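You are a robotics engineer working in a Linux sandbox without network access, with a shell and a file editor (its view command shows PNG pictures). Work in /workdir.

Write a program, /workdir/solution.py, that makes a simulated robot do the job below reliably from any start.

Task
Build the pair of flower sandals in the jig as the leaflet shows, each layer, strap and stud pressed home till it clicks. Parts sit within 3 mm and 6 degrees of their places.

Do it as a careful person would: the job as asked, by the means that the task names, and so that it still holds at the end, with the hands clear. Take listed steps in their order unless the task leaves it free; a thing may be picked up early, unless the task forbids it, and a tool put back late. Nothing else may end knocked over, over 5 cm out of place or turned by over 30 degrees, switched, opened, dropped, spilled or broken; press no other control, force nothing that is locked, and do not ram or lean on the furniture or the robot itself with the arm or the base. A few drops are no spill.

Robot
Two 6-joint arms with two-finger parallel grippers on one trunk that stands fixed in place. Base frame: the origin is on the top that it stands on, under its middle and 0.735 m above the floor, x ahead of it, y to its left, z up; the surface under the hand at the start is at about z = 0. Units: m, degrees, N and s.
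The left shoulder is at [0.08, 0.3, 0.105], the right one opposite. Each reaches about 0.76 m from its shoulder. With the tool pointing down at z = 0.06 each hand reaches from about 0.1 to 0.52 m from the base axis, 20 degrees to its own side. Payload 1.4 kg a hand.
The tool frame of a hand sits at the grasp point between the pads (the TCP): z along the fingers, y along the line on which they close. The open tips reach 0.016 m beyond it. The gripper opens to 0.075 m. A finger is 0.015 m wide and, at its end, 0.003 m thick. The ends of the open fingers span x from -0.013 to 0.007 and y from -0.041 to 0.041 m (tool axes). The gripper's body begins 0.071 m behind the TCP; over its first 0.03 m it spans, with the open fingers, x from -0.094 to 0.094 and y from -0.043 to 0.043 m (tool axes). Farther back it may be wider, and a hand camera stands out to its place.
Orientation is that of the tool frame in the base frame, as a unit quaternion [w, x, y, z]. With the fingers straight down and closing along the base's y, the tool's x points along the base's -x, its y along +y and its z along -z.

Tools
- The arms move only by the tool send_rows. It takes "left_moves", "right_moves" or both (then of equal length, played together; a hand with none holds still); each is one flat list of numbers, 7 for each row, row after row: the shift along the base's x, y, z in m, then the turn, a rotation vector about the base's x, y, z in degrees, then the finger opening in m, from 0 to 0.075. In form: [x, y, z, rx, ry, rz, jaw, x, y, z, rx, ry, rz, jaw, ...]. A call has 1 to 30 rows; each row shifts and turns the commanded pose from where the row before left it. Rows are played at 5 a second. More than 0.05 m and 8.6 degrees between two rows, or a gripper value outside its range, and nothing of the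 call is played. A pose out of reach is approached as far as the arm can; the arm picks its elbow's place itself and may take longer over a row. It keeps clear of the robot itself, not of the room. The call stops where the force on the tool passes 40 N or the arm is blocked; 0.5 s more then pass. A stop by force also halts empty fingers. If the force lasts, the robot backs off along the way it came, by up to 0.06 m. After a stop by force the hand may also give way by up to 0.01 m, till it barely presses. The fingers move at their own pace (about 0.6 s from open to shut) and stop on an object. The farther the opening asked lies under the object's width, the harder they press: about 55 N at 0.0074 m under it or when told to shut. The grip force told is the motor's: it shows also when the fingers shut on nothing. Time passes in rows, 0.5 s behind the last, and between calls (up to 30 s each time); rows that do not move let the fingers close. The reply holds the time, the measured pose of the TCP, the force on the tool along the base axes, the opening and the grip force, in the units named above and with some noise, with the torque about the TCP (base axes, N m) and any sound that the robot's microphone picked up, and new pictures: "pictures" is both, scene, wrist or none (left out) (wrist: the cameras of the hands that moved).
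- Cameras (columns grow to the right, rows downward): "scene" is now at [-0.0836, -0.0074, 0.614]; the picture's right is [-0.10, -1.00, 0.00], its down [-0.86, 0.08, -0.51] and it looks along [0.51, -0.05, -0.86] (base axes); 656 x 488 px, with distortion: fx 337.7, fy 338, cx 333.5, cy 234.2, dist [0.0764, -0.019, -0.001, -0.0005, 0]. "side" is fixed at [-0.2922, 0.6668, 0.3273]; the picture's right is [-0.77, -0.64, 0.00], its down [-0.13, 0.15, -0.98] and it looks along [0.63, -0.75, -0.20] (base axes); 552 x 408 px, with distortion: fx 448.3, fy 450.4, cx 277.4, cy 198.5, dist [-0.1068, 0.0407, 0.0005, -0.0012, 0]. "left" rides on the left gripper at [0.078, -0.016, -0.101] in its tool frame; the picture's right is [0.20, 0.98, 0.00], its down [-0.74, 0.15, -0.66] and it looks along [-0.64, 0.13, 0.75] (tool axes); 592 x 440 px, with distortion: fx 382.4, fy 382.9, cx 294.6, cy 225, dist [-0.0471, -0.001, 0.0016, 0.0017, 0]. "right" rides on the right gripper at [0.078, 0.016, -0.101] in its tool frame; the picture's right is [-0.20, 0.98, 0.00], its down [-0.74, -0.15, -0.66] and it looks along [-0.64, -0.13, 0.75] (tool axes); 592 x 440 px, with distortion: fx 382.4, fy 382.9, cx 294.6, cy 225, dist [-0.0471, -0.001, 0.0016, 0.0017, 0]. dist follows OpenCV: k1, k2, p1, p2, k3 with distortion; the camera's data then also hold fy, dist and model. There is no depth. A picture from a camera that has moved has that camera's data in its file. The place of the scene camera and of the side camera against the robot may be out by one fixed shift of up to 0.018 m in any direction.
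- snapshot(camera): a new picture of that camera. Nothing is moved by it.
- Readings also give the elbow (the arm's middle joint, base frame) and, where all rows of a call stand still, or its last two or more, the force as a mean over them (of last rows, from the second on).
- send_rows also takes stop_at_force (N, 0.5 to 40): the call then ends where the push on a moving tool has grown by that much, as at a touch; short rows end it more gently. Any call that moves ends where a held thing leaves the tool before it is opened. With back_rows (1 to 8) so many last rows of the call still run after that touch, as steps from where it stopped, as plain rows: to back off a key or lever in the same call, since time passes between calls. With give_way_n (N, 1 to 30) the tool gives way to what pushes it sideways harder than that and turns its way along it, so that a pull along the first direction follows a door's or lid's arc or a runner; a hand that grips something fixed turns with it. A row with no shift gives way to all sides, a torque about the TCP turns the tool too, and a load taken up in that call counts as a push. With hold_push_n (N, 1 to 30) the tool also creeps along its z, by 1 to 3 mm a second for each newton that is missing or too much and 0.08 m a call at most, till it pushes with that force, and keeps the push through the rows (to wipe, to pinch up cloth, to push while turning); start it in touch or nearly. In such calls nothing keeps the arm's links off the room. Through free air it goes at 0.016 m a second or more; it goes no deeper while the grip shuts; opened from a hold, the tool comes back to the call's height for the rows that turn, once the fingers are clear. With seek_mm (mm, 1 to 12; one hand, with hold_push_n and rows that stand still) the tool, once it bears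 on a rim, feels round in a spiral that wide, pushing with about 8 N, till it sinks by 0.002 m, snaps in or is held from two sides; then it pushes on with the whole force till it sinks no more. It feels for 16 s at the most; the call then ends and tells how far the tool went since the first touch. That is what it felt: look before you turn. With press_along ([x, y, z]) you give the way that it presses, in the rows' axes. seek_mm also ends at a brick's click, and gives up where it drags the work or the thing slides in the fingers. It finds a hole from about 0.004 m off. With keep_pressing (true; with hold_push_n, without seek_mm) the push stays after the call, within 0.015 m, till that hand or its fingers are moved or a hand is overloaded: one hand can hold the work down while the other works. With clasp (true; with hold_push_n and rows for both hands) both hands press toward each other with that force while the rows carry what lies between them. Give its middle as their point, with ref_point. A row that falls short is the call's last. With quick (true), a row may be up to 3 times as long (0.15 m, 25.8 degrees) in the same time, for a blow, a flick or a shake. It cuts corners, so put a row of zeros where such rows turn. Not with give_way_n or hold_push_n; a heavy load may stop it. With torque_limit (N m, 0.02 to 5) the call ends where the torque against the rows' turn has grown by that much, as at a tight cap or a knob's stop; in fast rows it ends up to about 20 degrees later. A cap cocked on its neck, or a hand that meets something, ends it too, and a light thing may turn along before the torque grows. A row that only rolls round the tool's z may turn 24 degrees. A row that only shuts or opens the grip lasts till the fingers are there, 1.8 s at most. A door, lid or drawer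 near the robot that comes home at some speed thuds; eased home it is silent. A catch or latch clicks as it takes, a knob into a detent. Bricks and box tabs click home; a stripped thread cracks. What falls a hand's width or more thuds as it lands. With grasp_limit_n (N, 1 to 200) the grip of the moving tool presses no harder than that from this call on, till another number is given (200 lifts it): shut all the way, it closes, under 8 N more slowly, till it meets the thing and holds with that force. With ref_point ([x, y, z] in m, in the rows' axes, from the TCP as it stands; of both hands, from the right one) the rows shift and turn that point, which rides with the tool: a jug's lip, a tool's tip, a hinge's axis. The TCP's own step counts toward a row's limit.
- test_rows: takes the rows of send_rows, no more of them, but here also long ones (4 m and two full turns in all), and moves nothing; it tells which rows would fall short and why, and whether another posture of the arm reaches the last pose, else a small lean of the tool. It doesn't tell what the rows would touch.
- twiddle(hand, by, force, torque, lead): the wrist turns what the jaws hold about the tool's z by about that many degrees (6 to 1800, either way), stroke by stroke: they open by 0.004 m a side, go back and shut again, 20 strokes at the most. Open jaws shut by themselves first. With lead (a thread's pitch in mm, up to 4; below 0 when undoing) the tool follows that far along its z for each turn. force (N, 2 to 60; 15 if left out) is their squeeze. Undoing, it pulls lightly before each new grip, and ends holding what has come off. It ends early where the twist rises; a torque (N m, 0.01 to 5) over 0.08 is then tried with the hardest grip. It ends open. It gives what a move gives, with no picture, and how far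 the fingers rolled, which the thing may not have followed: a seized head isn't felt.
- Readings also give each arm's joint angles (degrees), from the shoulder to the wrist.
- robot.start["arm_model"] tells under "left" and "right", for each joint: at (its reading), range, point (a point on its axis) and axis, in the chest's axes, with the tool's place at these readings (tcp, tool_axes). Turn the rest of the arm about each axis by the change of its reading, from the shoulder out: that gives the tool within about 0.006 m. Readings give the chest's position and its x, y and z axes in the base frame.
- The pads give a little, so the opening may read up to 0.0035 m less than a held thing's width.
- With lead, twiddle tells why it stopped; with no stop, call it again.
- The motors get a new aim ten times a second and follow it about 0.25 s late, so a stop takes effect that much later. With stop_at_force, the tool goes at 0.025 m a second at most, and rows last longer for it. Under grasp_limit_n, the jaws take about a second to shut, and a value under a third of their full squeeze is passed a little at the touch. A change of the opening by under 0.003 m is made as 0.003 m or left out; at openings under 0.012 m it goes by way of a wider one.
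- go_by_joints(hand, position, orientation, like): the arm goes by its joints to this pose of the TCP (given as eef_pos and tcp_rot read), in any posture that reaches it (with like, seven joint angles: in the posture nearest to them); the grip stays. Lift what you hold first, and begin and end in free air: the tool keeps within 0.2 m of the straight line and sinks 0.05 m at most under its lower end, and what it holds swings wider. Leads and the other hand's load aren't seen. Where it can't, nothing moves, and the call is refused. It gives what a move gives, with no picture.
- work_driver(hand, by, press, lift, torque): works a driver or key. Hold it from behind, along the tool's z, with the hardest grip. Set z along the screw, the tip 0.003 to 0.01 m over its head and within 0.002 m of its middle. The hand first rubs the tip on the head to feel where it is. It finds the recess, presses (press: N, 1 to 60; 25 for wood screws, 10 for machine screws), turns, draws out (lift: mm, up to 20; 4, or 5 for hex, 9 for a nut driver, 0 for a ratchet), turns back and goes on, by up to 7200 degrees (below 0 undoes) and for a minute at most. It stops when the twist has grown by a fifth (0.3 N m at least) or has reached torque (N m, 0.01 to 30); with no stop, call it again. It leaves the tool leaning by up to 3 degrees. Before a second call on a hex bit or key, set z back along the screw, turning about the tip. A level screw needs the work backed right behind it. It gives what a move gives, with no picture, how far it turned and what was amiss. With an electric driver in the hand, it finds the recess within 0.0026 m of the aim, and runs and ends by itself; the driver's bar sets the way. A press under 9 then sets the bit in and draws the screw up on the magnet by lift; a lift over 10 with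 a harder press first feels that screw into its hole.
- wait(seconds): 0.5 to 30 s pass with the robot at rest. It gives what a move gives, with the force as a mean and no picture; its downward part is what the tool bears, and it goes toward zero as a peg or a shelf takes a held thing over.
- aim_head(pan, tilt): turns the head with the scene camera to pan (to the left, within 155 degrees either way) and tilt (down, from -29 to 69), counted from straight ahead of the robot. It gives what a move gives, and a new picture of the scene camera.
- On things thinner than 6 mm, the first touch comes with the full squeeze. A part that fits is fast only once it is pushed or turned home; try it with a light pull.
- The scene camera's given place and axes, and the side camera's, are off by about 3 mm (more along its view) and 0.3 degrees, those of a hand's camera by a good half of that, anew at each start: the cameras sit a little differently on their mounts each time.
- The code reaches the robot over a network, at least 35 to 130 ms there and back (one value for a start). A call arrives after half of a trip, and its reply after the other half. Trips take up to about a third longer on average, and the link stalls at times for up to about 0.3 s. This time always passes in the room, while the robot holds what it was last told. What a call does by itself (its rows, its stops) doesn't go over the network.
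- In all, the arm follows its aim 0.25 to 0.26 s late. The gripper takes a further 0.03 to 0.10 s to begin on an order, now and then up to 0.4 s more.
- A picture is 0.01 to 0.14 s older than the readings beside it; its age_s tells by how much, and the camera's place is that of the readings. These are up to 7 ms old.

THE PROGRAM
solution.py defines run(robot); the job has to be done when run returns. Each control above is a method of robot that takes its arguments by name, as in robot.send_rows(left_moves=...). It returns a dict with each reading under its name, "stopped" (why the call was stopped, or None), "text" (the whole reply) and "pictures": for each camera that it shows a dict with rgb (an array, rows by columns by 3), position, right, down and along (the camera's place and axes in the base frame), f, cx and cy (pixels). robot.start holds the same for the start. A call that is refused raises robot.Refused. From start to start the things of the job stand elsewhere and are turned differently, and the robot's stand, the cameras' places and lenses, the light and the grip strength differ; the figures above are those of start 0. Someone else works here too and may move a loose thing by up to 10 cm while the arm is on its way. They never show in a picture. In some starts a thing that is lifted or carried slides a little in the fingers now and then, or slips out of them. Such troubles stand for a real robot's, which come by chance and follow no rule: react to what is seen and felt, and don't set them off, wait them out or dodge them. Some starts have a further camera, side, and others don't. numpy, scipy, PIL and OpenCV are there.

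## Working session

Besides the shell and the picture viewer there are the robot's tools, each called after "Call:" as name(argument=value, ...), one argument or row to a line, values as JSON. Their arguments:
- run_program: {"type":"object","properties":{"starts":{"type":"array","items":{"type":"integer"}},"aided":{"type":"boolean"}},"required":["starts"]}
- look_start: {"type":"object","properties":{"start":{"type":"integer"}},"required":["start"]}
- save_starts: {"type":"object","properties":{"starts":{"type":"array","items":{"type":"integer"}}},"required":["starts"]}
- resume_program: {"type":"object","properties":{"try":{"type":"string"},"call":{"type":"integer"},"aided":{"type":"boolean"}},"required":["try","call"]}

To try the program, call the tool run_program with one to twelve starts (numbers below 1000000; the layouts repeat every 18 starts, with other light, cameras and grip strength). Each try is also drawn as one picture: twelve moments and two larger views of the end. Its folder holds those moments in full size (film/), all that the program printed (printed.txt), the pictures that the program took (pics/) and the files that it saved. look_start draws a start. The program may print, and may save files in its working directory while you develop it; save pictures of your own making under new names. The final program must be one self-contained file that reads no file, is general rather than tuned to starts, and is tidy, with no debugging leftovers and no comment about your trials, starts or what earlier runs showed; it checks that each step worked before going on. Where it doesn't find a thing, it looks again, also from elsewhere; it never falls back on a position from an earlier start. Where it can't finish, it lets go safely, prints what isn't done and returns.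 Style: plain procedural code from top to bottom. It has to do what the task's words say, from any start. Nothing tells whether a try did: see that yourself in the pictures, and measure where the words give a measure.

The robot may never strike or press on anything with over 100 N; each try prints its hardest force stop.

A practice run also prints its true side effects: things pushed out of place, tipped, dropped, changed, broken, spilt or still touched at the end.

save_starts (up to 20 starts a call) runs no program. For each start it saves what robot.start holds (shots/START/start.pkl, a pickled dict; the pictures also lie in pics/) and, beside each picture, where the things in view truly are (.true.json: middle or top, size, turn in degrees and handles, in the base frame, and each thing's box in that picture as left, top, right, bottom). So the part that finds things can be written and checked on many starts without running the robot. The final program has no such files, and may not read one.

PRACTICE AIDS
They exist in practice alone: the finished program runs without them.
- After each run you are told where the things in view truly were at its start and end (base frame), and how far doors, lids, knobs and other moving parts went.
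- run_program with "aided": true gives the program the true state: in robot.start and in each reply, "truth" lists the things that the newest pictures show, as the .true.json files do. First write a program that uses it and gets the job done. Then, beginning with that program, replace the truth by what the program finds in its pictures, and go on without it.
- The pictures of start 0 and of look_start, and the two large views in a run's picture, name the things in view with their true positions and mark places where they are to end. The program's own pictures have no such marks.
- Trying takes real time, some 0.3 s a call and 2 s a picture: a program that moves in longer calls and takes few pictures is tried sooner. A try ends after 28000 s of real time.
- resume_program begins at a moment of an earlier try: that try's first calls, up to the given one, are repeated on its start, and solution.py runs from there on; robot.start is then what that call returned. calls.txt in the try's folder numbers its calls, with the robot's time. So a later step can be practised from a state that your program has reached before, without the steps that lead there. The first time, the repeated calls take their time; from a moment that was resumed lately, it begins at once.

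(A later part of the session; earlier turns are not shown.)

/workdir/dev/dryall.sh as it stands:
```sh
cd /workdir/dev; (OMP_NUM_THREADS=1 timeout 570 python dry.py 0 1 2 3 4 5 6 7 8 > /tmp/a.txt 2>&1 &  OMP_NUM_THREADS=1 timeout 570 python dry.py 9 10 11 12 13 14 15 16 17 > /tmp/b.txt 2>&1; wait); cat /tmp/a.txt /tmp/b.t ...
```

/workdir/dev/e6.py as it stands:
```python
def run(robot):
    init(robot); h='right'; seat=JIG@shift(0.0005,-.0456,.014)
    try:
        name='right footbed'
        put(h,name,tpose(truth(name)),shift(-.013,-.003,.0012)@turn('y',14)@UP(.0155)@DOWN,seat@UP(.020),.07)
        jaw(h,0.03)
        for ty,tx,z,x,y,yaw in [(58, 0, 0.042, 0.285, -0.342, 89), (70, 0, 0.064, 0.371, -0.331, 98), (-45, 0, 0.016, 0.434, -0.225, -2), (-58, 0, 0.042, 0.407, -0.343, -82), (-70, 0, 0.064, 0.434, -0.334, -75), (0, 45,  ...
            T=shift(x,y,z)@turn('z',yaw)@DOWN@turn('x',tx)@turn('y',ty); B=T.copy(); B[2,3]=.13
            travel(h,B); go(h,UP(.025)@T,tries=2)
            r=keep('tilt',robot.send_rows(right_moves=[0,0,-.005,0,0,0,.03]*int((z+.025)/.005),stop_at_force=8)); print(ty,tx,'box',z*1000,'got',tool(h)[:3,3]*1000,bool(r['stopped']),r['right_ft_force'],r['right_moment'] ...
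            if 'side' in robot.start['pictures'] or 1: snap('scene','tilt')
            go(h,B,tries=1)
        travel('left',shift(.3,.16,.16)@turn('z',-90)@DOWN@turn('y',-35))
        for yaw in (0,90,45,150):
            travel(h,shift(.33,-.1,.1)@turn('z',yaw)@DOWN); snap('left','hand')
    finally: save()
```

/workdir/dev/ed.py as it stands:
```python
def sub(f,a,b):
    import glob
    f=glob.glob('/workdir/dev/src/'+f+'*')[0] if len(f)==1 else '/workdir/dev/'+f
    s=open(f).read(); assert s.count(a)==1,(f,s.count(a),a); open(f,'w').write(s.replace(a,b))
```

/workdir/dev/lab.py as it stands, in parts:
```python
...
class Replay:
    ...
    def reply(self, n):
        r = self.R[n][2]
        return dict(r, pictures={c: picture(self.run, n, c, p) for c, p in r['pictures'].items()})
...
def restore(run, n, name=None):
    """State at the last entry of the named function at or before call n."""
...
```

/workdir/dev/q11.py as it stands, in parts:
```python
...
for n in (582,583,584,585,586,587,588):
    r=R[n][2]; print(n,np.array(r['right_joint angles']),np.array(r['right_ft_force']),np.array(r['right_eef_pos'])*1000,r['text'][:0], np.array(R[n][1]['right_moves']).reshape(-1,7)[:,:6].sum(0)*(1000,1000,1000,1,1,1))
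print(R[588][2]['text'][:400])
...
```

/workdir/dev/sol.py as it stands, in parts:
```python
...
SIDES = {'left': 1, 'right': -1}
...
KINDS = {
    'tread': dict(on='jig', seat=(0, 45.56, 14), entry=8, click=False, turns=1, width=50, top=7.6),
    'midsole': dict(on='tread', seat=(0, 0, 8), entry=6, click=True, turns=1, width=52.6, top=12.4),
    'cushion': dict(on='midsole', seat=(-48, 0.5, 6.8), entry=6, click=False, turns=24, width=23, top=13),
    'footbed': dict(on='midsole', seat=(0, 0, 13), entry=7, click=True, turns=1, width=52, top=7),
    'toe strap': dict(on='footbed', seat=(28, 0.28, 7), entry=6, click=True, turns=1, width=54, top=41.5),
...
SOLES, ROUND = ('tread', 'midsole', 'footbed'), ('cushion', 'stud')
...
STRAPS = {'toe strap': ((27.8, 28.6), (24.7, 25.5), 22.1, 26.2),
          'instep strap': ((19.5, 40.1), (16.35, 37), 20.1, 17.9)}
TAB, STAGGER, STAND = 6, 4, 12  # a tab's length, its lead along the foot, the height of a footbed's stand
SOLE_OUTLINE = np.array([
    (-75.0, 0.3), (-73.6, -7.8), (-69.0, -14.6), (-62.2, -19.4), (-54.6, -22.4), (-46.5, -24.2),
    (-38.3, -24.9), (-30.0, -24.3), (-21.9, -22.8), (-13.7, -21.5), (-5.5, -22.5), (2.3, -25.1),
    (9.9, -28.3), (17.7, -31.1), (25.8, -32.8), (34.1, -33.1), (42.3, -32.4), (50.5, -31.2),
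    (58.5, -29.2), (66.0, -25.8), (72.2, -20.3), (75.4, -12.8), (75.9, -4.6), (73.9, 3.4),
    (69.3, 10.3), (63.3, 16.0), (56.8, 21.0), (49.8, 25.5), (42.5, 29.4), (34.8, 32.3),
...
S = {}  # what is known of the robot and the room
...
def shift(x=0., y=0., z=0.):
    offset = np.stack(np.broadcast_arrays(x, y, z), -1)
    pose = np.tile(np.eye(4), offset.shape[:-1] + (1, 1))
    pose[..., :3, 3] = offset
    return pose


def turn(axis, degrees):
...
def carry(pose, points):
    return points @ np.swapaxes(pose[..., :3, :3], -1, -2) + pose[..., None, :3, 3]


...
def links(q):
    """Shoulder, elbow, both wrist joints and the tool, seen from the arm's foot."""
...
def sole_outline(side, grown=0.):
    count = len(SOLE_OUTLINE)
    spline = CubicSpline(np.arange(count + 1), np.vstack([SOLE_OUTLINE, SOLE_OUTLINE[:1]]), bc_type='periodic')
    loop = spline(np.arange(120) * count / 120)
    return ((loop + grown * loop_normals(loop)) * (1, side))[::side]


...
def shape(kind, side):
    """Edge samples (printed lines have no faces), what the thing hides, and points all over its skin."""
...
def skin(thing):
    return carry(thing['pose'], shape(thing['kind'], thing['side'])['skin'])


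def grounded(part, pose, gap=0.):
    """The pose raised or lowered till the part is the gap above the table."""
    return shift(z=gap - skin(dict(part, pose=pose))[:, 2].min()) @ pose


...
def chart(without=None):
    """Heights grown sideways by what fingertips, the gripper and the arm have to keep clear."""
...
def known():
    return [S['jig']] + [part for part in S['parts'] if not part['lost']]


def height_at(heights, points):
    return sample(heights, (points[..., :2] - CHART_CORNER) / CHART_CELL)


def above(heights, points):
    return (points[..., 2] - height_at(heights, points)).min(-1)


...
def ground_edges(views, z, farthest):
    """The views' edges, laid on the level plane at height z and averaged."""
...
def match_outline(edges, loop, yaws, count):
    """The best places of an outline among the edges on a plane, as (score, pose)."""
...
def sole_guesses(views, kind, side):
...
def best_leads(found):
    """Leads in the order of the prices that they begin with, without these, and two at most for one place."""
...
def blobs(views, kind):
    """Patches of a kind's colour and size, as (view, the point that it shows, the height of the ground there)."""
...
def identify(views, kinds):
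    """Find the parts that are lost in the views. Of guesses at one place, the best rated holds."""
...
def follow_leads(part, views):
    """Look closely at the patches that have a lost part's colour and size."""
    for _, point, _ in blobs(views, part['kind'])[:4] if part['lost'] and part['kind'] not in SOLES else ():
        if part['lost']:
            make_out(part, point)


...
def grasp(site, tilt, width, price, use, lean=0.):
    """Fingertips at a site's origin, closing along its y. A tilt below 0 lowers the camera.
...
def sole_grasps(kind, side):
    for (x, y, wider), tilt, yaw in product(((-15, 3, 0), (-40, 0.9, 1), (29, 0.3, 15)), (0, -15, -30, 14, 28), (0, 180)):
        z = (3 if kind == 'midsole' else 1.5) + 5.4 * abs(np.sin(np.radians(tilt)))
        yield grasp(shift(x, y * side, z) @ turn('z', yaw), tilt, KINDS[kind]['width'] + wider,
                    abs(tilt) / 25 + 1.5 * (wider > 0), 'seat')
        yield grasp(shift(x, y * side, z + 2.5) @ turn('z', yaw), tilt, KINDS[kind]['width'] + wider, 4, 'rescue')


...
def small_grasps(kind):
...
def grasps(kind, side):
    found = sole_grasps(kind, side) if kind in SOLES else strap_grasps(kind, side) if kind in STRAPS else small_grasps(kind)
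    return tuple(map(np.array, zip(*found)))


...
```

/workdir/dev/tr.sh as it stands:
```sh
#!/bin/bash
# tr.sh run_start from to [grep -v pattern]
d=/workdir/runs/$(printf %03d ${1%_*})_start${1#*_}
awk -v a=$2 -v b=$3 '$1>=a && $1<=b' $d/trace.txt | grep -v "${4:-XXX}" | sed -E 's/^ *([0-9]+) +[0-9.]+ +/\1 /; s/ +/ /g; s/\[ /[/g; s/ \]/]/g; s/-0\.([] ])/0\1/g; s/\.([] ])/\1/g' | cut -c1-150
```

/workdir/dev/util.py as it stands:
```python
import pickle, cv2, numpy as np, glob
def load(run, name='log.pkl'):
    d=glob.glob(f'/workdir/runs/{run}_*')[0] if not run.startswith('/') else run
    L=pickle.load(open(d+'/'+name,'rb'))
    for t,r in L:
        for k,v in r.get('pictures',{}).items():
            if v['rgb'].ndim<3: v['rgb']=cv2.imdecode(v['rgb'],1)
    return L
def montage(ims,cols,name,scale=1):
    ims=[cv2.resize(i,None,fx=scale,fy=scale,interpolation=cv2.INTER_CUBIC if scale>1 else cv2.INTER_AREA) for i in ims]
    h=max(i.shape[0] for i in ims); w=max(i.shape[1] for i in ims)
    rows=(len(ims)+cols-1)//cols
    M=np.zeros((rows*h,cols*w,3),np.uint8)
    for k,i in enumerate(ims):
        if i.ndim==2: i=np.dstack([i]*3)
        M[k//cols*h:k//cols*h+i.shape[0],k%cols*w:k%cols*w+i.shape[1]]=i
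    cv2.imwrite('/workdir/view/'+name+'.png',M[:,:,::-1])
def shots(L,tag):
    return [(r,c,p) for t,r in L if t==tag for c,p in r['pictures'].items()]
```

```bash
cd /workdir/dev; cat dry.py | cut -c1-200 | head -90; bash dryall.sh
```

```text
"""Kinematic dry run with perfect stubbed vision."""
from lab import *
import lab, time, sys
G=vars(lab)
J=pickle.load(open('jigs2.pkl','rb'))
def truth_things(n):
    seen={}
    for f in glob.glob(f'/workdir/shots/{n}/pics/*.true.json'):
        d=json.load(open(f)); d=d.get('things',d) if isinstance(d,dict) else d
        for t in d: seen[(t['name'],tuple(t['centre']))]=t
    return list(seen.values())
def truth_pose(t,kind,side):
    c=np.array(t['centre'])*1000
    if kind in STRAPS:
        arch=t['yaw']-side*(81 if kind=='toe strap' else 85.6)
        return shift(c[0],c[1],0)@turn('z',arch+180)@shift(17.5)@resting(kind,side)[0]
    return shift(c[0],c[1],12 if kind=='footbed' else 0)@turn('z',t['yaw'])
class Fake:
    class Refused(Exception): pass
    def __init__(self,n):
        self.start=shot(n); self.now=dict(self.start); self.rows=0; self.calls=0; self.pics=0; self.worst=(0,0)
    def pose(self,h):
        w,x,y,z=self.now[h+'_tcp_rot']; P=shift(*np.multiply(self.now[h+'_eef_pos'],1000)); P[:3,:3]=Rotation.from_quat([x,y,z,w]).as_matrix(); return P
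    def send_rows(self,pictures=None,hold_push_n=None,**kw):
        self.calls+=1; heard=None
        for h in SIDES:
            if h+'_moves' in kw:
                P=self.pose(h); rows=np.reshape(kw[h+'_moves'],(-1,7)); assert len(rows)<=30
                for r in rows:
                    assert norm(r[:3])<=.05 and norm(r[3:6])<=8.6,r
                    P[:3,3]+=r[:3]*1000; P[:3,:3]=Rotation.from_rotvec(np.radians(r[3:6])).as_matrix()@P[:3,:3]
                if hold_push_n: P[2,3]-=(KINDS[S['held']['part']['kind']]['entry']-2.5)*(hold_push_n==5); heard='snap' if hold_push_n>=10 else None
                x,y,z,w=Rotation.from_matrix(P[:3,:3]).as_quat(); self.now[h+'_tcp_rot']=[w,x,y,z]; self.now[h+'_eef_pos']=P[:3,3]/1000
                self.now[h+'_grip_width']=rows[-1,6] or self.width/1000
                self.now['clock']+=.2*len(rows)+.6
                if pictures: self.pics+=1
                return dict(self.now,stopped=None,text='',heard=heard,pictures={h:self.start['pictures'][h]} if pictures else {})
def main(n,quiet=True):
    robot=Fake(n); REC['fits']=False; REC['n']=0; REC['trace']=open(f'/tmp/dry{n}.txt','w')
    def find_jig(): S['base']=shift(-J[n][2]*1000,-J[n][3]*1000)
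    def identify(views,kinds):
        T=truth_things(n)
        for part in S['parts']:
            if part['lost']:
                word={'tread':'tread','flower':'strap flower','stud':'stud'}.get(part['kind'],part['kind'])
                c=[t for t in T if word in t['name']]
                c=[t for t in c if t['name'].startswith(part['name'].split()[0])] or sorted([t for t in c if not t['name'].startswith(('left','right'))],key=lambda t:-t['centre'][1]*part['side'])
                if not c or (len(c)==1 and part['side']<0 and not c[0]['name'].startswith('right')): part['home']=True; part['lost']=False; part['pose']=seat_pose(part); print('  unseen',part['name'])
                part.update(pose=S['base']@truth_pose(c[0],part['kind'],part['side']),lost=False)
                if part['kind']=='footbed': S['stands'].append(carry(part['pose'], np.mgrid[-57:58:3, -24:25:3, 0:1].reshape(3, -1).T))
    def fit(*a,**k): return dict(twist=np.zeros(6),motion=np.eye(4),told=np.eye(6)*20,quality=.9,seen=200)
    def look(hand): robot.pics+=1; return dict(S['blank'][hand],pose=tool(hand)@S['mount'][hand],q=joints(hand))
    realfit=G['fit']; realpart=G['fit_part']
    def fit_part(part):
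        if not part['home']: realpart(part)
    realpick=G['pick']
    def pick(way): robot.width=way['width']; realpick(way)
    old={k:G[k] for k in ('find_jig','identify','look','colour_share','find_mount','fit_part','fit','learn_from_soles','pick')}
    G.update(pick=pick,find_jig=find_jig,identify=identify,look=look,colour_share=lambda *a:1,find_mount=lambda h,p:nominal_mount(h),fit_part=fit_part,fit=fit,learn_from_soles=lambda v:0)
    t=time.time()
    try: G['_run'](Spy(robot))
    finally: G.update(old)
    picks=sum(' pick ' in l for l in open(f'/tmp/dry{n}.txt'))
    print(n,'calls',robot.calls,'pics',robot.pics,'clock',round(robot.now['clock']),'picks',picks,'cpu',round(time.time()-t),flush=True)
if __name__=='__main__':
    for n in map(int,sys.argv[1:]): main(n)
  1 0 calls 446 pics 167 clock 809 picks 22 cpu 45
  1 1 calls 459 pics 173 clock 816 picks 24 cpu 59
  1 2 calls 495 pics 193 clock 883 picks 27 cpu 58
  1   unseen right instep strap
  1 3 calls 401 pics 154 clock 719 picks 20 cpu 44
  1 4 calls 435 pics 167 clock 769 picks 22 cpu 52
  1 5 calls 483 pics 181 clock 873 picks 25 cpu 55
  1 6 calls 453 pics 171 clock 810 picks 23 cpu 47
  1 7 calls 469 pics 174 clock 848 picks 24 cpu 53
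  1 8 calls 446 pics 170 clock 795 picks 23 cpu 47
  1 9 calls 456 pics 172 clock 845 picks 23 cpu 45
  1 10 calls 462 pics 174 clock 815 picks 24 cpu 53
  1 11 calls 451 pics 177 clock 799 picks 24 cpu 47
  1 12 calls 453 pics 172 clock 817 picks 23 cpu 56
  1 13 calls 458 pics 172 clock 843 picks 23 cpu 54
  1 14 calls 438 pics 164 clock 786 picks 22 cpu 49
  1 15 calls 464 pics 178 clock 831 picks 24 cpu 58
  1 16 calls 452 pics 169 clock 820 picks 23 cpu 49
  1 17 calls 468 pics 175 clock 855 picks 24 cpu 50
```

Call:
run_program(
  starts=[41,42,43,44,45,57],
  aided=true,
)

```text
start 41: the program ran to its end; ended at 1421 s after 841 calls; force stops 0; side effects: none; picture: runs/027_start41/film.png
truly, at the start (base frame, m): left tread sole middle [0.247, 0.131, 0.007], turned 1.0 degrees; heel cushion middle [0.593, 0.253, 0.007], turned 130.0 degrees; strap flower middle [0.478, 0.061, 0.003], turned -164.0 degrees; right tread sole middle [0.233, -0.197, 0.007], turned -14.0 degrees; heel cushion middle [0.45, -0.326, 0.007], turned -107.0 degrees; strap flower middle [0.461, -0.004, 0.003], turned -106.0 degrees; left midsole middle [0.443, 0.131, 0.009], turned 0.0 degrees; left footbed middle [0.256, 0.252, 0.016], turned 17.0 degrees; left toe strap middle [0.45, 0.229, 0.011], turned 167.0 degrees; left instep strap middle [0.499, 0.301, 0.011], turned -2.0 degrees; flower stud middle [0.477, -0.126, 0.006], turned -166.0 degrees; right midsole middle [0.451, -0.206, 0.009], turned 1.0 degrees; right footbed middle [0.334, -0.321, 0.016], turned -11.0 degrees; right toe strap middle [0.601, -0.405, 0.011], turned -127.0 degrees; right instep strap middle [0.542, -0.295, 0.011], turned -123.0 degrees; flower stud middle [0.51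, -0.124, 0.006], turned 3.0 degrees
truly, at the end (base frame, m): left tread sole middle [0.306, 0.005, 0.021], turned 1.0 degrees; heel cushion middle [0.257, 0.005, 0.036], turned 171.0 degrees; strap flower middle [0.333, -0.085, 0.075], turned -144.0 degrees; right tread sole middle [0.305, -0.085, 0.021], turned -1.0 degrees; heel cushion middle [0.257, -0.086, 0.036], turned 99.0 degrees; strap flower middle [0.334, 0.006, 0.075], turned -72.0 degrees; left midsole middle [0.306, 0.005, 0.031], turned 1.0 degrees; left footbed middle [0.306, 0.005, 0.039], turned 0.0 degrees; left toe strap middle [0.334, 0.005, 0.06], turned 1.0 degrees; left instep strap middle [0.291, 0.008, 0.059], turned 0.0 degrees; flower stud middle [0.333, -0.085, 0.084], turned -102.0 degrees; right midsole middle [0.305, -0.085, 0.031], turned -1.0 degrees; right footbed middle [0.305, -0.085, 0.039], turned 0.0 degrees; right toe strap middle [0.333, -0.085, 0.06], turned 0.0 degrees; right instep strap middle [0.29, -0.088, 0.059], turned 1.0 degrees; flower stud middle [0.334, 0.005, 0.084], turned -31.0 degrees
Both sandals are built.

start 42: the program ran to its end; ended at 1201 s after 728 calls; force stops 0; side effects: none; picture: runs/027_start42/film.png
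truly, at the start (base frame, m): left tread sole middle [0.182, 0.086, 0.007], turned 33.0 degrees; heel cushion middle [0.477, -0.082, 0.007], turned -55.0 degrees; strap flower middle [0.455, -0.005, 0.003], turned 28.0 degrees; right tread sole middle [0.23, -0.211, 0.007], turned -2.0 degrees; heel cushion middle [0.485, -0.132, 0.007], turned 9.0 degrees; strap flower middle [0.526, -0.416, 0.003], turned 180.0 degrees; left midsole middle [0.411, 0.133, 0.009], turned -13.0 degrees; left footbed middle [0.205, 0.223, 0.016], turned -8.0 degrees; left toe strap middle [0.465, 0.258, 0.011], turned 96.0 degrees; left instep strap middle [0.375, 0.23, 0.011], turned 87.0 degrees; flower stud middle [0.168, -0.138, 0.006], turned -39.0 degrees; right midsole middle [0.465, -0.21, 0.009], turned 0.0 degrees; right footbed middle [0.249, -0.303, 0.016], turned 1.0 degrees; right toe strap middle [0.237, -0.398, 0.011], turned -7.0 degrees; right instep strap middle [0.454, -0.324, 0.011], turned 84.0 degrees; flower stud middle [0.504, -0.299, 0.006], turned 91.0 degrees
truly, at the end (base frame, m): left tread sole middle [0.306, 0.006, 0.021], turned 0.0 degrees; heel cushion middle [0.258, -0.087, 0.036], turned 167.0 degrees; strap flower middle [0.333, 0.005, 0.075], turned -2.0 degrees; right tread sole middle [0.306, -0.087, 0.021], turned 1.0 degrees; heel cushion middle [0.257, 0.006, 0.036], turned -157.0 degrees; strap flower middle [0.333, -0.086, 0.075], turned 145.0 degrees; left midsole middle [0.306, 0.006, 0.031], turned 0.0 degrees; left footbed middle [0.306, 0.006, 0.039], turned -1.0 degrees; left toe strap middle [0.334, 0.005, 0.06], turned -1.0 degrees; left instep strap middle [0.291, 0.009, 0.059], turned -2.0 degrees; flower stud middle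 [0.333, -0.086, 0.084], turned -68.0 degrees; right midsole middle [0.306, -0.087, 0.031], turned 1.0 degrees; right footbed middle [0.306, -0.087, 0.039], turned 1.0 degrees; right toe strap middle [0.333, -0.086, 0.06], turned 1.0 degrees; right instep strap middle [0.29, -0.089, 0.059], turned 1.0 degrees; flower stud middle [0.334, 0.005, 0.084], turned 117.0 degrees
Both sandals are built.

start 43: the program ran to its end; ended at 1351 s after 793 calls; force stops 0; side effects: none; picture: runs/027_start43/film.png
truly, at the start (base frame, m): left tread sole middle [0.182, 0.116, 0.007], turned 154.0 degrees; heel cushion middle [0.325, 0.329, 0.007], turned 173.0 degrees; strap flower middle [0.525, 0.227, 0.003], turned 119.0 degrees; right tread sole middle [0.266, -0.201, 0.007], turned -174.0 degrees; heel cushion middle [0.416, -0.105, 0.007], turned 144.0 degrees; strap flower middle [0.492, -0.347, 0.003], turned -59.0 degrees; left midsole middle [0.43, 0.117, 0.009], turned -6.0 degrees; left footbed middle [0.276, 0.229, 0.016], turned 0.0 degrees; left toe strap middle [0.258, 0.313, 0.011], turned -147.0 degrees; left instep strap middle [0.438, 0.249, 0.011], turned -131.0 degrees; flower stud middle [0.481, -0.049, 0.006], turned -153.0 degrees; right midsole middle [0.453, -0.206, 0.009], turned -3.0 degrees; right footbed middle [0.275, -0.297, 0.016], turned 1.0 degrees; right toe strap middle [0.592, -0.369, 0.011], turned -17.0 degrees; right instep strap middle [0.274, -0.407, 0.011], turned -3.0 degrees; flower stud middle [0.451, 0.018, 0.006], turned -74.0 degrees
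truly, at the end (base frame, m): left tread sole middle [0.304, 0.005, 0.021], turned 0.0 degrees; heel cushion middle [0.256, 0.006, 0.036], turned -79.0 degrees; strap flower middle [0.332, 0.004, 0.075], turned 71.0 degrees; right tread sole middle [0.304, -0.086, 0.021], turned 0.0 degrees; heel cushion middle [0.256, -0.087, 0.036], turned -65.0 degrees; strap flower middle [0.332, -0.087, 0.075], turned -71.0 degrees; left midsole middle [0.304, 0.005, 0.031], turned 0.0 degrees; left footbed middle [0.304, 0.005, 0.039], turned -1.0 degrees; left toe strap middle [0.332, 0.004, 0.06], turned -1.0 degrees; left instep strap middle [0.289, 0.008, 0.059], turned -2.0 degrees; flower stud middle [0.332, -0.086, 0.084], turned 134.0 degrees; right midsole middle [0.304, -0.086, 0.031], turned 0.0 degrees; right footbed middle [0.304, -0.086, 0.039], turned 0.0 degrees; right toe strap middle [0.332, -0.086, 0.06], turned 0.0 degrees; right instep strap middle [0.289, -0.089, 0.059], turned 0.0 degrees; flower stud middle [0.332, 0.004, 0.084], turned -90.0 degrees
something is in the way of the left toe strap
something is in the way of the left toe strap
the right stud is not where it was
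Both sandals are built.

start 44: the program ran to its end; ended at 1923 s after 896 calls; force stops 0; side effects: none; picture: runs/027_start44/film.png
truly, at the start (base frame, m): left tread sole middle [0.159, 0.084, 0.007], turned 45.0 degrees; heel cushion middle [0.437, 0.206, 0.007], turned 36.0 degrees; strap flower middle [0.504, -0.048, 0.003], turned 170.0 degrees; right tread sole middle [0.141, -0.137, 0.007], turned 147.0 degrees; heel cushion middle [0.589, -0.354, 0.007], turned -109.0 degrees; strap flower middle [0.478, -0.102, 0.003], turned -92.0 degrees; left midsole middle [0.465, 0.13, 0.009], turned 0.0 degrees; left footbed middle [0.321, 0.278, 0.016], turned -23.0 degrees; left toe strap middle [0.297, 0.123, 0.011], turned 176.0 degrees; left instep strap middle [0.549, 0.198, 0.011], turned -85.0 degrees; flower stud middle [0.51, 0.005, 0.006], turned 153.0 degrees; right midsole middle [0.437, -0.213, 0.009], turned 0.0 degrees; right footbed middle [0.203, -0.337, 0.016], turned 14.0 degrees; right toe strap middle [0.373, -0.298, 0.011], turned 21.0 degrees; right instep strap middle [0.482, -0.298, 0.011], turned 166.0 degrees; flower stud middle [0.45, 0.015, 0.006], turned 46.0 degrees
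truly, at the end (base frame, m): 
the right footbed slipped out of the fingers
the right footbed is not where it was
the right footbed is not where it was
the right footbed is not where it was
the right footbed is nowhere to be seen
the right footbed is not where it was
the right footbed is not where it was
the right footbed is nowhere to be seen
giving up
Not done: right footbed, left toe strap, right toe strap, left instep strap, right instep strap, left flower, right flower, left stud, right stud

start 45: the program ran to its end; ended at 1294 s after 741 calls; force stops 1, the hardest at 40 N; side effects: none; picture: runs/027_start45/film.png
truly, at the start (base frame, m): left tread sole middle [0.225, 0.125, 0.007], turned -10.0 degrees; heel cushion middle [0.433, -0.06, 0.007], turned 103.0 degrees; strap flower middle [0.164, -0.016, 0.003], turned -17.0 degrees; right tread sole middle [0.274, -0.203, 0.007], turned 3.0 degrees; heel cushion middle [0.507, -0.382, 0.007], turned -149.0 degrees; strap flower middle [0.387, -0.174, 0.003], turned 145.0 degrees; left midsole middle [0.465, 0.13, 0.009], turned 0.0 degrees; left footbed middle [0.306, 0.263, 0.016], turned 10.0 degrees; left toe strap middle [0.438, 0.234, 0.011], turned 57.0 degrees; left instep strap middle [0.527, 0.254, 0.011], turned 55.0 degrees; flower stud middle [0.489, -0.334, 0.006], turned -54.0 degrees; right midsole middle [0.38, -0.345, 0.009], turned 75.0 degrees; right footbed middle [0.207, -0.3, 0.016], turned 7.0 degrees; right toe strap middle [0.255, -0.412, 0.011], turned -163.0 degrees; right instep strap middle [0.478, -0.241, 0.011], turned 104.0 degrees; flower stud middle [0.46, -0.195, 0.006], turned -16.0 degrees
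truly, at the end (base frame, m): left tread sole middle [0.305, 0.007, 0.021], turned 1.0 degrees; heel cushion middle [0.256, -0.086, 0.036], turned 90.0 degrees; strap flower middle [0.331, 0.006, 0.075], turned -144.0 degrees; right tread sole middle [0.304, -0.085, 0.021], turned 1.0 degrees; heel cushion middle [0.257, 0.006, 0.036], turned 106.0 degrees; strap flower middle [0.332, -0.085, 0.075], turned -143.0 degrees; left midsole middle [0.305, 0.007, 0.031], turned 1.0 degrees; left footbed middle [0.305, 0.007, 0.039], turned 1.0 degrees; left toe strap middle [0.332, 0.007, 0.06], turned 1.0 degrees; left instep strap middle [0.289, 0.009, 0.059], turned 1.0 degrees; flower stud middle [0.332, 0.007, 0.084], turned 21.0 degrees; right midsole middle [0.304, -0.085, 0.031], turned 0.0 degrees; right footbed middle [0.304, -0.085, 0.039], turned 1.0 degrees; right toe strap middle [0.332, -0.085, 0.06], turned 1.0 degrees; right instep strap middle [0.289, -0.088, 0.059], turned 0.0 degrees; flower stud middle [0.332, -0.085, 0.084], turned -166.0 degrees
Both sandals are built.

start 57: the program ran to its end; ended at 1274 s after 791 calls; force stops 0; side effects: none; picture: runs/027_start57/film.png
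truly, at the start (base frame, m): left tread sole middle [0.046, -0.156, 0.007], turned -151.0 degrees; heel cushion middle [0.483, 0.108, 0.007], turned -47.0 degrees; strap flower middle [0.447, -0.1, 0.003], turned -138.0 degrees; right tread sole middle [0.222, -0.355, 0.007], turned 6.0 degrees; heel cushion middle [0.391, -0.098, 0.007], turned 91.0 degrees; strap flower middle [0.472, -0.486, 0.003], turned 17.0 degrees; left midsole middle [0.411, -0.012, 0.009], turned 1.0 degrees; left footbed middle [0.17, -0.004, 0.016], turned -9.0 degrees; left toe strap middle [0.366, 0.112, 0.024], turned 25.0 degrees; left instep strap middle [0.205, 0.088, 0.011], turned 73.0 degrees; flower stud middle [0.377, -0.277, 0.006], turned -42.0 degrees; right midsole middle [0.412, -0.353, 0.009], turned -8.0 degrees; right footbed middle [0.23, -0.498, 0.016], turned 2.0 degrees; right toe strap middle [0.372, -0.447, 0.011], turned 109.0 degrees; flower stud middle [0.303, -0.052, 0.006], turned -110.0 degrees; cemented insole middle [0.43, 0.269, 0.014], turned -90.0 degrees
truly, at the end (base frame, m): left tread sole middle [0.255, -0.145, 0.021], turned 0.0 degrees; heel cushion middle [0.207, -0.145, 0.036], turned -96.0 degrees; strap flower middle [0.283, -0.145, 0.075], turned -143.0 degrees; right tread sole middle [0.255, -0.234, 0.021], turned 0.0 degrees; heel cushion middle [0.206, -0.234, 0.036], turned 1.0 degrees; strap flower middle [0.283, -0.234, 0.075], turned 144.0 degrees; left midsole middle [0.255, -0.145, 0.031], turned 0.0 degrees; left footbed middle [0.255, -0.145, 0.039], turned 0.0 degrees; left toe strap middle [0.283, -0.145, 0.06], turned 0.0 degrees; left instep strap middle [0.24, -0.142, 0.059], turned 0.0 degrees; flower stud middle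 [0.283, -0.234, 0.084], turned 34.0 degrees; right midsole middle [0.255, -0.234, 0.031], turned 0.0 degrees; right footbed middle [0.255, -0.234, 0.039], turned 0.0 degrees; right toe strap middle [0.283, -0.234, 0.06], turned 0.0 degrees; right instep strap middle [0.24, -0.237, 0.059], turned -1.0 degrees; flower stud middle [0.283, -0.145, 0.084], turned -97.0 degrees
the left toe strap does not click
Both sandals are built.
```

```bash
cd /workdir/dev; n=$(grep "TROUBLE" ../runs/027_start44/trace.txt | head -1 | awk '{print $1}'); bash tr.sh 27_44 $((n-4)) 900 "go \|travel \(left\|right\)\|fingers\|strap\|flower\|stud\|guess\|back_off\|fit_part\|survey\|LOST\|identify\|pick\|search" | head -48 | cut -c1-140
```

```text
329 fit footbed 1 q=0.87 n=134 [-0.1 -0.9 -0.6 -0.3 -0.1 0.1]
329 deliver
329 put_down [-105.6 -185.1 0.8 0 0 -52.1] [-105.6 -185.1 0 0 0 -52.1]
330 !! stopped in row 21 (right hand): the held thing left the tool; the commanded pose is now the measured one thud 
331 make_out right footbed [-42.1 -159.5 25]
343 right footbed [108.4 -197.7 0 0 0 -58.9]
343 plan right footbed right grip [-13.5 -3 17 0 0 0] seating True 1.4s
347 fit footbed 1 q=0.36 n=212 [0.3 -2.3 0.5 -0.2 -0.1 0.2]
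347 TROUBLE locate the right footbed is not where it was
348 make_out right footbed [108.4 -197.7 0]
357 right footbed [107.5 -198 0 0 0 -59.1]
357 plan right footbed right grip [-13.5 -3 17 0 0 0] seating True 1.0s
361 fit footbed 1 q=0.37 n=211 [0.4 -2.2 0.4 -0.2 -0.1 -0.9]
361 TROUBLE locate the right footbed is not where it was
362 make_out right footbed [107.5 -198 0]
377 right footbed [108 -200.8 0 0 0 -60.4]
377 plan right footbed right grip [-21.5 -3 18.4 0 -30 0] seating True 0.8s
381 fit footbed 1 q=0.34 n=218 [0 1.2 0.3 -0.2 -0.1 0.3]
381 TROUBLE locate the right footbed is not where it was
382 make_out right footbed [108 -200.8 0]
431 make_out right footbed [108 -200.8 0]
485 make_out right footbed [108 -200.8 0]
538 make_out right footbed [108 -200.8 0]
594 right footbed [108 -199.3 0 0 0 -59.9]
594 plan right footbed right grip [-13.5 -3 17 0 0 0] seating True 1.3s
599 fit footbed 1 q=0.38 n=208 [-0.5 0.7 0.6 -0.1 -0.1 0.2]
599 TROUBLE locate the right footbed is not where it was
600 make_out right footbed [108 -199.3 0]
653 right footbed [111.5 -198.2 0 0 0 -57.7]
653 plan right footbed right grip [-16.5 -3 17 0 0 180] seating True 1.3s
658 fit footbed 1 q=0.46 n=168 [-1.6 -0.4 0.6 0 -0.1 0.9]
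658 located [110 -198.5 0.6 0 0 -56.8] truth [412 -240 4] yaw -60.0 tilt 180 z [0.0, 0.007] | mine [407.5 -238.5 0]
660 fit footbed 1 q=0.47 n=173 [0.2 -1.4 0.3 0.1 -0.1 -0.3]
660 located [110.2 -199.9 0.3 0.1 0 -57.1] truth [412 -240 4] yaw -60.0 tilt 180 z [0.0, 0.007] | mine [407.7 -239.9 0]
665 fit footbed 1 q=0.35 n=150 [-0.1 0.3 0.3 0.6 -0.7 -4.8]
665 fit footbed 1 q=0.40 n=162 [-2.3 2.6 3.2 -0.5 -2.1 0.1]
665 deliver
665 put_down [-96.8 -177 0.8 0 0 -67.1] [-96.8 -177 0 0 0 -67.1]
667 fit footbed 1 q=0.30 n=152 [-0.8 2.6 -0.1 -0.9 0.6 -0.7]
667 fit footbed 1 q=0.28 n=158 [-1.5 2.8 0.3 2.2 1 -1]
669 fit footbed 1 q=0.36 n=150 [0.3 0.3 -0.3 -0.2 -0.6 -5.2]
669 fit footbed 1 q=0.39 n=150 [0.1 2.6 -0.6 0.3 0.2 -1.4]
673 make_out right footbed [-96.8 -177 0]
727 make_out right footbed [-96.8 -177 0]
778 right footbed [-101.1 -177.6 0 0 0 -71.5]
778 plan right footbed right grip [-13.5 -3 17 0 0 0] seating True 1.3s
782 fit footbed 1 q=0.37 n=207 [1.2 0.2 0.5 -0.1 0 0]
782 TROUBLE locate the right footbed is not where it was
```

```bash
cd /workdir/dev; cat > q30.py <<'E'
from lab import *
run='27_44'
restore(run,347)
ims=[list(S['robot'].reply(n)['pictures'].values())[0]['rgb'] for n in (329,347,381,665)]
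montage(ims,2,'a',1)
R=S['robot'].R
print(R[330][2]['right_eef_pos'], R[329][2]['right_eef_pos']); rows=np.reshape(R[330][1]['right_moves'],(-1,7)); print((R[329][2]['right_eef_pos']+np.cumsum(rows[:,:3],0)).T.round(2)*100)
E
python q30.py
```

```text
[0.2498, -0.1945, 0.141] [0.1937, -0.3405, 0.0601]
[[ 21.  23.  24.  26.  27.  27.  28.  28.  29.  29.  29.  30.  30.  30.  30.  31.  30.  29.  28.  26.  24.  22.  20.  19.  19.  19.  19.]
 [-34. -33. -33. -33. -32. -32. -31. -30. -29. -28. -27. -26. -25. -25. -24. -23. -22. -21. -21. -20. -19. -19. -19. -19. -21. -22. -22.]
 [  6.   7.   8.   9.  10.  10.  11.  12.  13.  14.  15.  16.  18.  19.  21.  22.  23.  21.  18.  16.  13.  11.  10.   8.   6.   5.   5.]]
```

View /workdir/view/a.png

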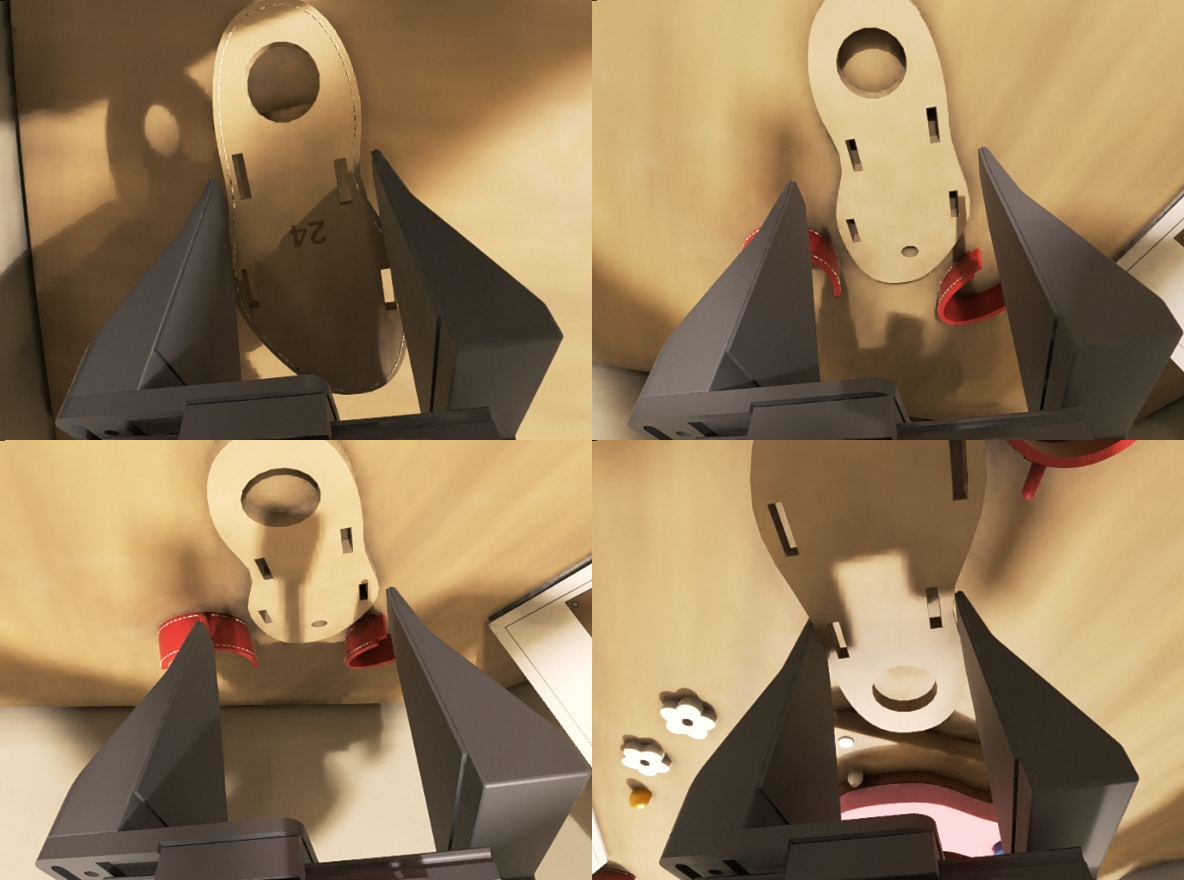

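```bash
cd /workdir/dev; cp -r src src_027; python - <<'E'
from ed import sub
# low routes
sub('c','''        best = np.argmin(short + 0.01 * np.array(lengths))
''','''        carried_at = links(np.array(paths))[-1][..., 2, 3].mean(1) * bool(held)
        best = np.argmin(short + 10 * (short > 6) + 0.01 * np.array(lengths) + 0.03 * carried_at)
''')
# seeing
sub('d','''def best_views(''','''def overturned(kind):
    """A sole upside down in its own place; its outline is then that of the other side's."""
    return shift(z=KINDS[kind]['top']) @ turn('x', 180)


def best_views(''')
sub('d','''    """Poses near a point that a part may have: at rest on something level, and any way up."""
    kind, side = part['kind'], part['side']
    if kind in SOLES:
        poses = [shift(z=z) @ pose for z in (0, STAND, 22, 34) for _, pose in match_outline(
            ground_edges(views, z + KINDS[kind]['top'], 480), sole_outline(side), range(0, 360, 5), 6)]
        return [[pose for pose in poses if norm(pose[:2, 3] - point[:2]) < 90]] * 2
''','''    """Sets of poses near a point that a part may have, level or any way up, each with the doubt in their lean."""
    kind, side = part['kind'], part['side']
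    if kind in SOLES:
        edges = {z: ground_edges(views, z + KINDS[kind]['top'], 480) for z in (0, STAND, 22, 34)}
        upright, mirrored = ([shift(z=z) @ pose for z in edges
                              for _, pose in match_outline(edges[z], sole_outline(seeming), range(0, 360, 5), 6)
                              if norm(pose[:2, 3] - point[:2]) < 90] for seeming in (side, -side))
        return (upright, 0.3), (upright, 8), ([pose @ overturned(kind) for pose in filter(unclaimed, mirrored)], 8)
''')
sub('d',"    return middle @ np.array(level) @ own, middle @ np.array(tumbled) @ own","    return (middle @ np.array(level) @ own, 0.3), (middle @ np.array(tumbled) @ own, 8)")
sub('d',"in zip(fallen_guesses(part, views, point), (0.3, 8)):","in fallen_guesses(part, views, point):")
sub('d','''def fallen_guesses(''','''def unclaimed(pose):
    """Whether no known sole lies at this place."""
    return all(norm(pose[:2, 3] - thing['pose'][:2, 3]) > 20 for thing in known() if thing['kind'] in SOLES)


def fallen_guesses(''')
sub('d','''    """Whether a thing rests on what is known, and is neither sunk in it nor afloat."""
    points, maps = skin(thing), chart()
    sunk = points[:, 2] + 4 < height_at(maps['tips'], points)
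    return sunk.mean() < 0.4 and above(maps['tight'], points) < 6
''','''    """Whether a thing rests on what is known, and is neither sunk in it nor afloat."""
    points, maps = carry(thing['pose'], shape(thing['kind'], thing['side'])['edges'][:, 0]), chart()
    depth = height_at(maps['tips'], points) - points[:, 2]
    return np.mean(depth > 4) < 0.45 and np.mean(depth > -1.5) < 0.9 and above(maps['tight'], skin(thing)) < 6
''')
sub('d','''    """Look closely at the patches that have a lost part's colour and size."""
    for _, point, _ in blobs(views, part['kind'])[:4] if part['lost'] and part['kind'] not in SOLES else ():
        if part['lost']:
''','''    """Look closely at what has a lost part's colour and its outline or size."""
    if part['kind'] in SOLES:
        leads = best_leads([(-guess['rating'], None, guess['pose'][:3, 3], 0) for side in SIDES.values()
                            for guess in sole_guesses(views, part['kind'], side) if unclaimed(guess['pose'])])
    else:
        leads = blobs(views, part['kind'])
    for _, point, _ in leads[:4]:
        if part['lost']:
''')
sub('d','''    sole = part['kind'] in SOLES
    for radius in''','''    for radius in''')
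sub('d',"if part['lost'] and sole and part['fallen']:","if part['lost'] and part['fallen'] and part['kind'] in SOLES:")
sub('d','''(sole or part['kind'] == 'flower' or not part['fallen']):
                identify(views, KINDS)
            follow_leads(part, views)
''','''(part['kind'] == 'flower' or not part['fallen']):
                identify(views, KINDS)
            if views and part['lost']:
                follow_leads(part, views)
''')
sub('f','''        for part in S['parts']:
            follow_leads(part, views)
''','''        for part in S['parts']:
            if part['lost']:
                follow_leads(part, views)
''')
# planning
sub('e','''def strap_grasps(''','''def overturned_grasps(kind, side):
    """For a sole that lies upside down. The steep ones at its heel let the wrist swing it over."""
    sites = [(x, y, yaw, tilt) for x, y in ((-15, 3), (-40, 0.9)) for yaw in (0, 180) for tilt in (0, -25, 22)]
    sites += [(-40, 0.9, 0, tilt) for tilt in (-42, -50)] + [(-40, 0.9, 180, tilt) for tilt in (32, 39)]
    for (x, y, yaw, tilt), lifted in product(sites, (0, 2.5)):
        z = (3 if kind == 'midsole' else 1.5) + 5.4 * abs(np.sin(np.radians(tilt))) + lifted
        yield grasp(overturned(kind) @ shift(x, -y * side, z) @ turn('z', yaw), tilt, KINDS[kind]['width'] + (x < -15),
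                    lifted + abs(tilt - 10) / 40, 'move')


def strap_grasps(''')
sub('e','''def grasps(kind, side):
    found = sole_grasps(kind, side) if kind in SOLES else strap_grasps(kind, side) if kind in STRAPS else small_grasps(kind)
    return tuple(map(np.array, zip(*found)))
''','''def grasps(kind, side, upside_down):
    found = sole_grasps(kind, side) if kind in SOLES else strap_grasps(kind, side) if kind in STRAPS else small_grasps(kind)
    return tuple(map(np.array, zip(*found, *overturned_grasps(kind, side) if upside_down and kind in SOLES else ())))
''')
sub('e',"grasps(part['kind'], part['side'])\n    first_maps","grasps(part['kind'], part['side'], part['pose'][2, 2] < 0)\n    maps = chart(part)\n    first_maps")
sub('e',"    maps, (approaches, grips, widths, prices, uses) = chart(part), grasps(","    approaches, grips, widths, prices, uses = grasps(")
sub('e','''    if part['kind'] in ROUND and part['pose'][2, 2] < 0.7:''','''    if part['kind'] in SOLES and part['pose'][2, 2] < 0:
        toe = SOLE_OUTLINE[:, 0].max()
        ways += [(shift(toe, 0, 1.5) @ turn('y', lean) @ shift(-toe), np.eye(4)) for lean in (54, 62, 70)]
        ways.append((grounded(part, turn('x', 180), 0.8), grounded(part, turn('x', 180))))
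    if part['kind'] in ROUND and part['pose'][2, 2] < 0.7:''')
sub('e',"points = carry(poses[:, 0], shape","points = carry(poses[:, 1], shape")
E
cat mkresume.py; sed -n '/^def run\|^_run\|drops/,$p' tail.py | head -70 | cut -c1-190; grep -n "grasps(" *.py | grep -v "^sol.py\|^final" | cut -c1-100 | head
```

```text
"""mkresume.py run n func 'opts' : dev build that goes on from a saved state."""
import sys, os, base64, zlib
opts = sys.argv[4]
os.system(f'./build.sh "resume=1, {opts}"')
from lab import *
run, n, func = sys.argv[1:4]
k = [e for e in index(run) if e[0] <= int(n) and e[1] == func][-1]
with open(rundir(run) + '/states.pkl', 'rb') as f:
    f.seek(k[2]); state, args = pickle.load(f)
start = pickle.load(open(rundir(run) + '/start.pkl', 'rb'))
start['pictures'] = {h: dict(start['pictures'][h], rgb=0 * start['pictures'][h]['rgb']) for h in SIDES}
open('../solution.py', 'a').write(f"\nBLOB = {base64.b64encode(zlib.compress(pickle.dumps((state, start))))!r}\n")
print('resume at call', k[0])
_run = run
_fit_part = fit_part


def fit_part(part):
    if [p is part for p in S['parts']].index(True) < OPT.get('parts', 99): _fit_part(part)


_command = command
_seat = seat
DROP = dict(rng=None, done=set(), travel=False)
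_travel = travel


def travel(hand, goal):
    DROP['travel'] = True
    try: _travel(hand, goal)
    finally: DROP['travel'] = False


def seat(way_round):
    if OPT.get('askew') and S['held']['part']['name'] == 'right flower':
        _seat(way_round @ turn('z', 14))
    else:
        _seat(way_round)


def command(hand, rows, strict=True, **options):
    held = S['held']
    if OPT.get('drops') and held and DROP['travel'] and held['part']['name'] not in DROP['done'] and len(rows) > 2:
        rng = DROP['rng'] = DROP['rng'] or np.random.default_rng(int(1e6 * abs(S['base'][0, 3])) % 9999 + OPT.get('seed', 0))
        DROP['done'].add(held['part']['name'])
        if rng.random() < OPT['drops'].get(held['part']['kind'], 0):
            k = rng.integers(1, len(rows) - 1)
            note('DROP', held['part']['name'], k, len(rows))
            flat = np.c_[rows[:, :3] / 1000, rows[:, 3:], np.where(np.arange(len(rows)) < k, 0, held['opening']) / 1000][:k + 2]
            S['now'].update(S['robot'].send_rows(**{hand + '_moves': flat[-30:].ravel().tolist()}))
            S['opening'][hand] = held['opening']
            held['part'].update(lost=True, fallen=True, pose=tool(hand) @ held['pose'])
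            S['held'] = None
            raise Trouble('drop ' + held['part']['name'])
    return _command(hand, rows, strict, **options)


def run(robot):
    REC.update(trace=open('trace.txt', 'w'), replies=open('replies.pkl', 'wb'), states=open('states.pkl', 'wb'), index=[], t0=time.time())
    pickle.dump(robot.start, open('start.pkl', 'wb'))
    try:
        if OPT.get('resume'):
            resume(Spy(robot))
        else:
            _run(Spy(robot))
    except Exception:
        note(traceback.format_exc()); print(traceback.format_exc()[-1500:])
    note('mem', __import__('resource').getrusage(0).ru_maxrss >> 10, 'cpu', time.process_time(), 'wall', time.time() - REC['t0'])


def resume(robot):
    import base64, zlib
    state, start = pickle.loads(zlib.decompress(base64.b64decode(BLOB)))
    S.update(state, robot=robot, now=dict(start), came={h: [PARKED] for h in SIDES})
    S['blank'] = {h: hand_view(h, start['pictures'][h]) for h in SIDES}
    S['now'] = {**state['now'], **robot.start}
    S['bench'] = bench_heights()
    exec(OPT.get('do', ''), globals())
    for part in S['parts']:
        if not part['home']: persist(fit_part, part)
    if all(p['home'] for p in S['parts']):
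        for side in SIDES.values(): persist(true_up, side)
    persist(stand_down)
t10.py:3:    maps,(grips,_,widths,prices,uses)=chart(part),grasps(part['kind'],part['side']); op=np.
t3.py:6:maps, (grips, prices, seating), turns = chart(part), grasps(part), 1
t6.py:34:        maps,(grips,prices,seating)=chart(part),grasps(part)
```

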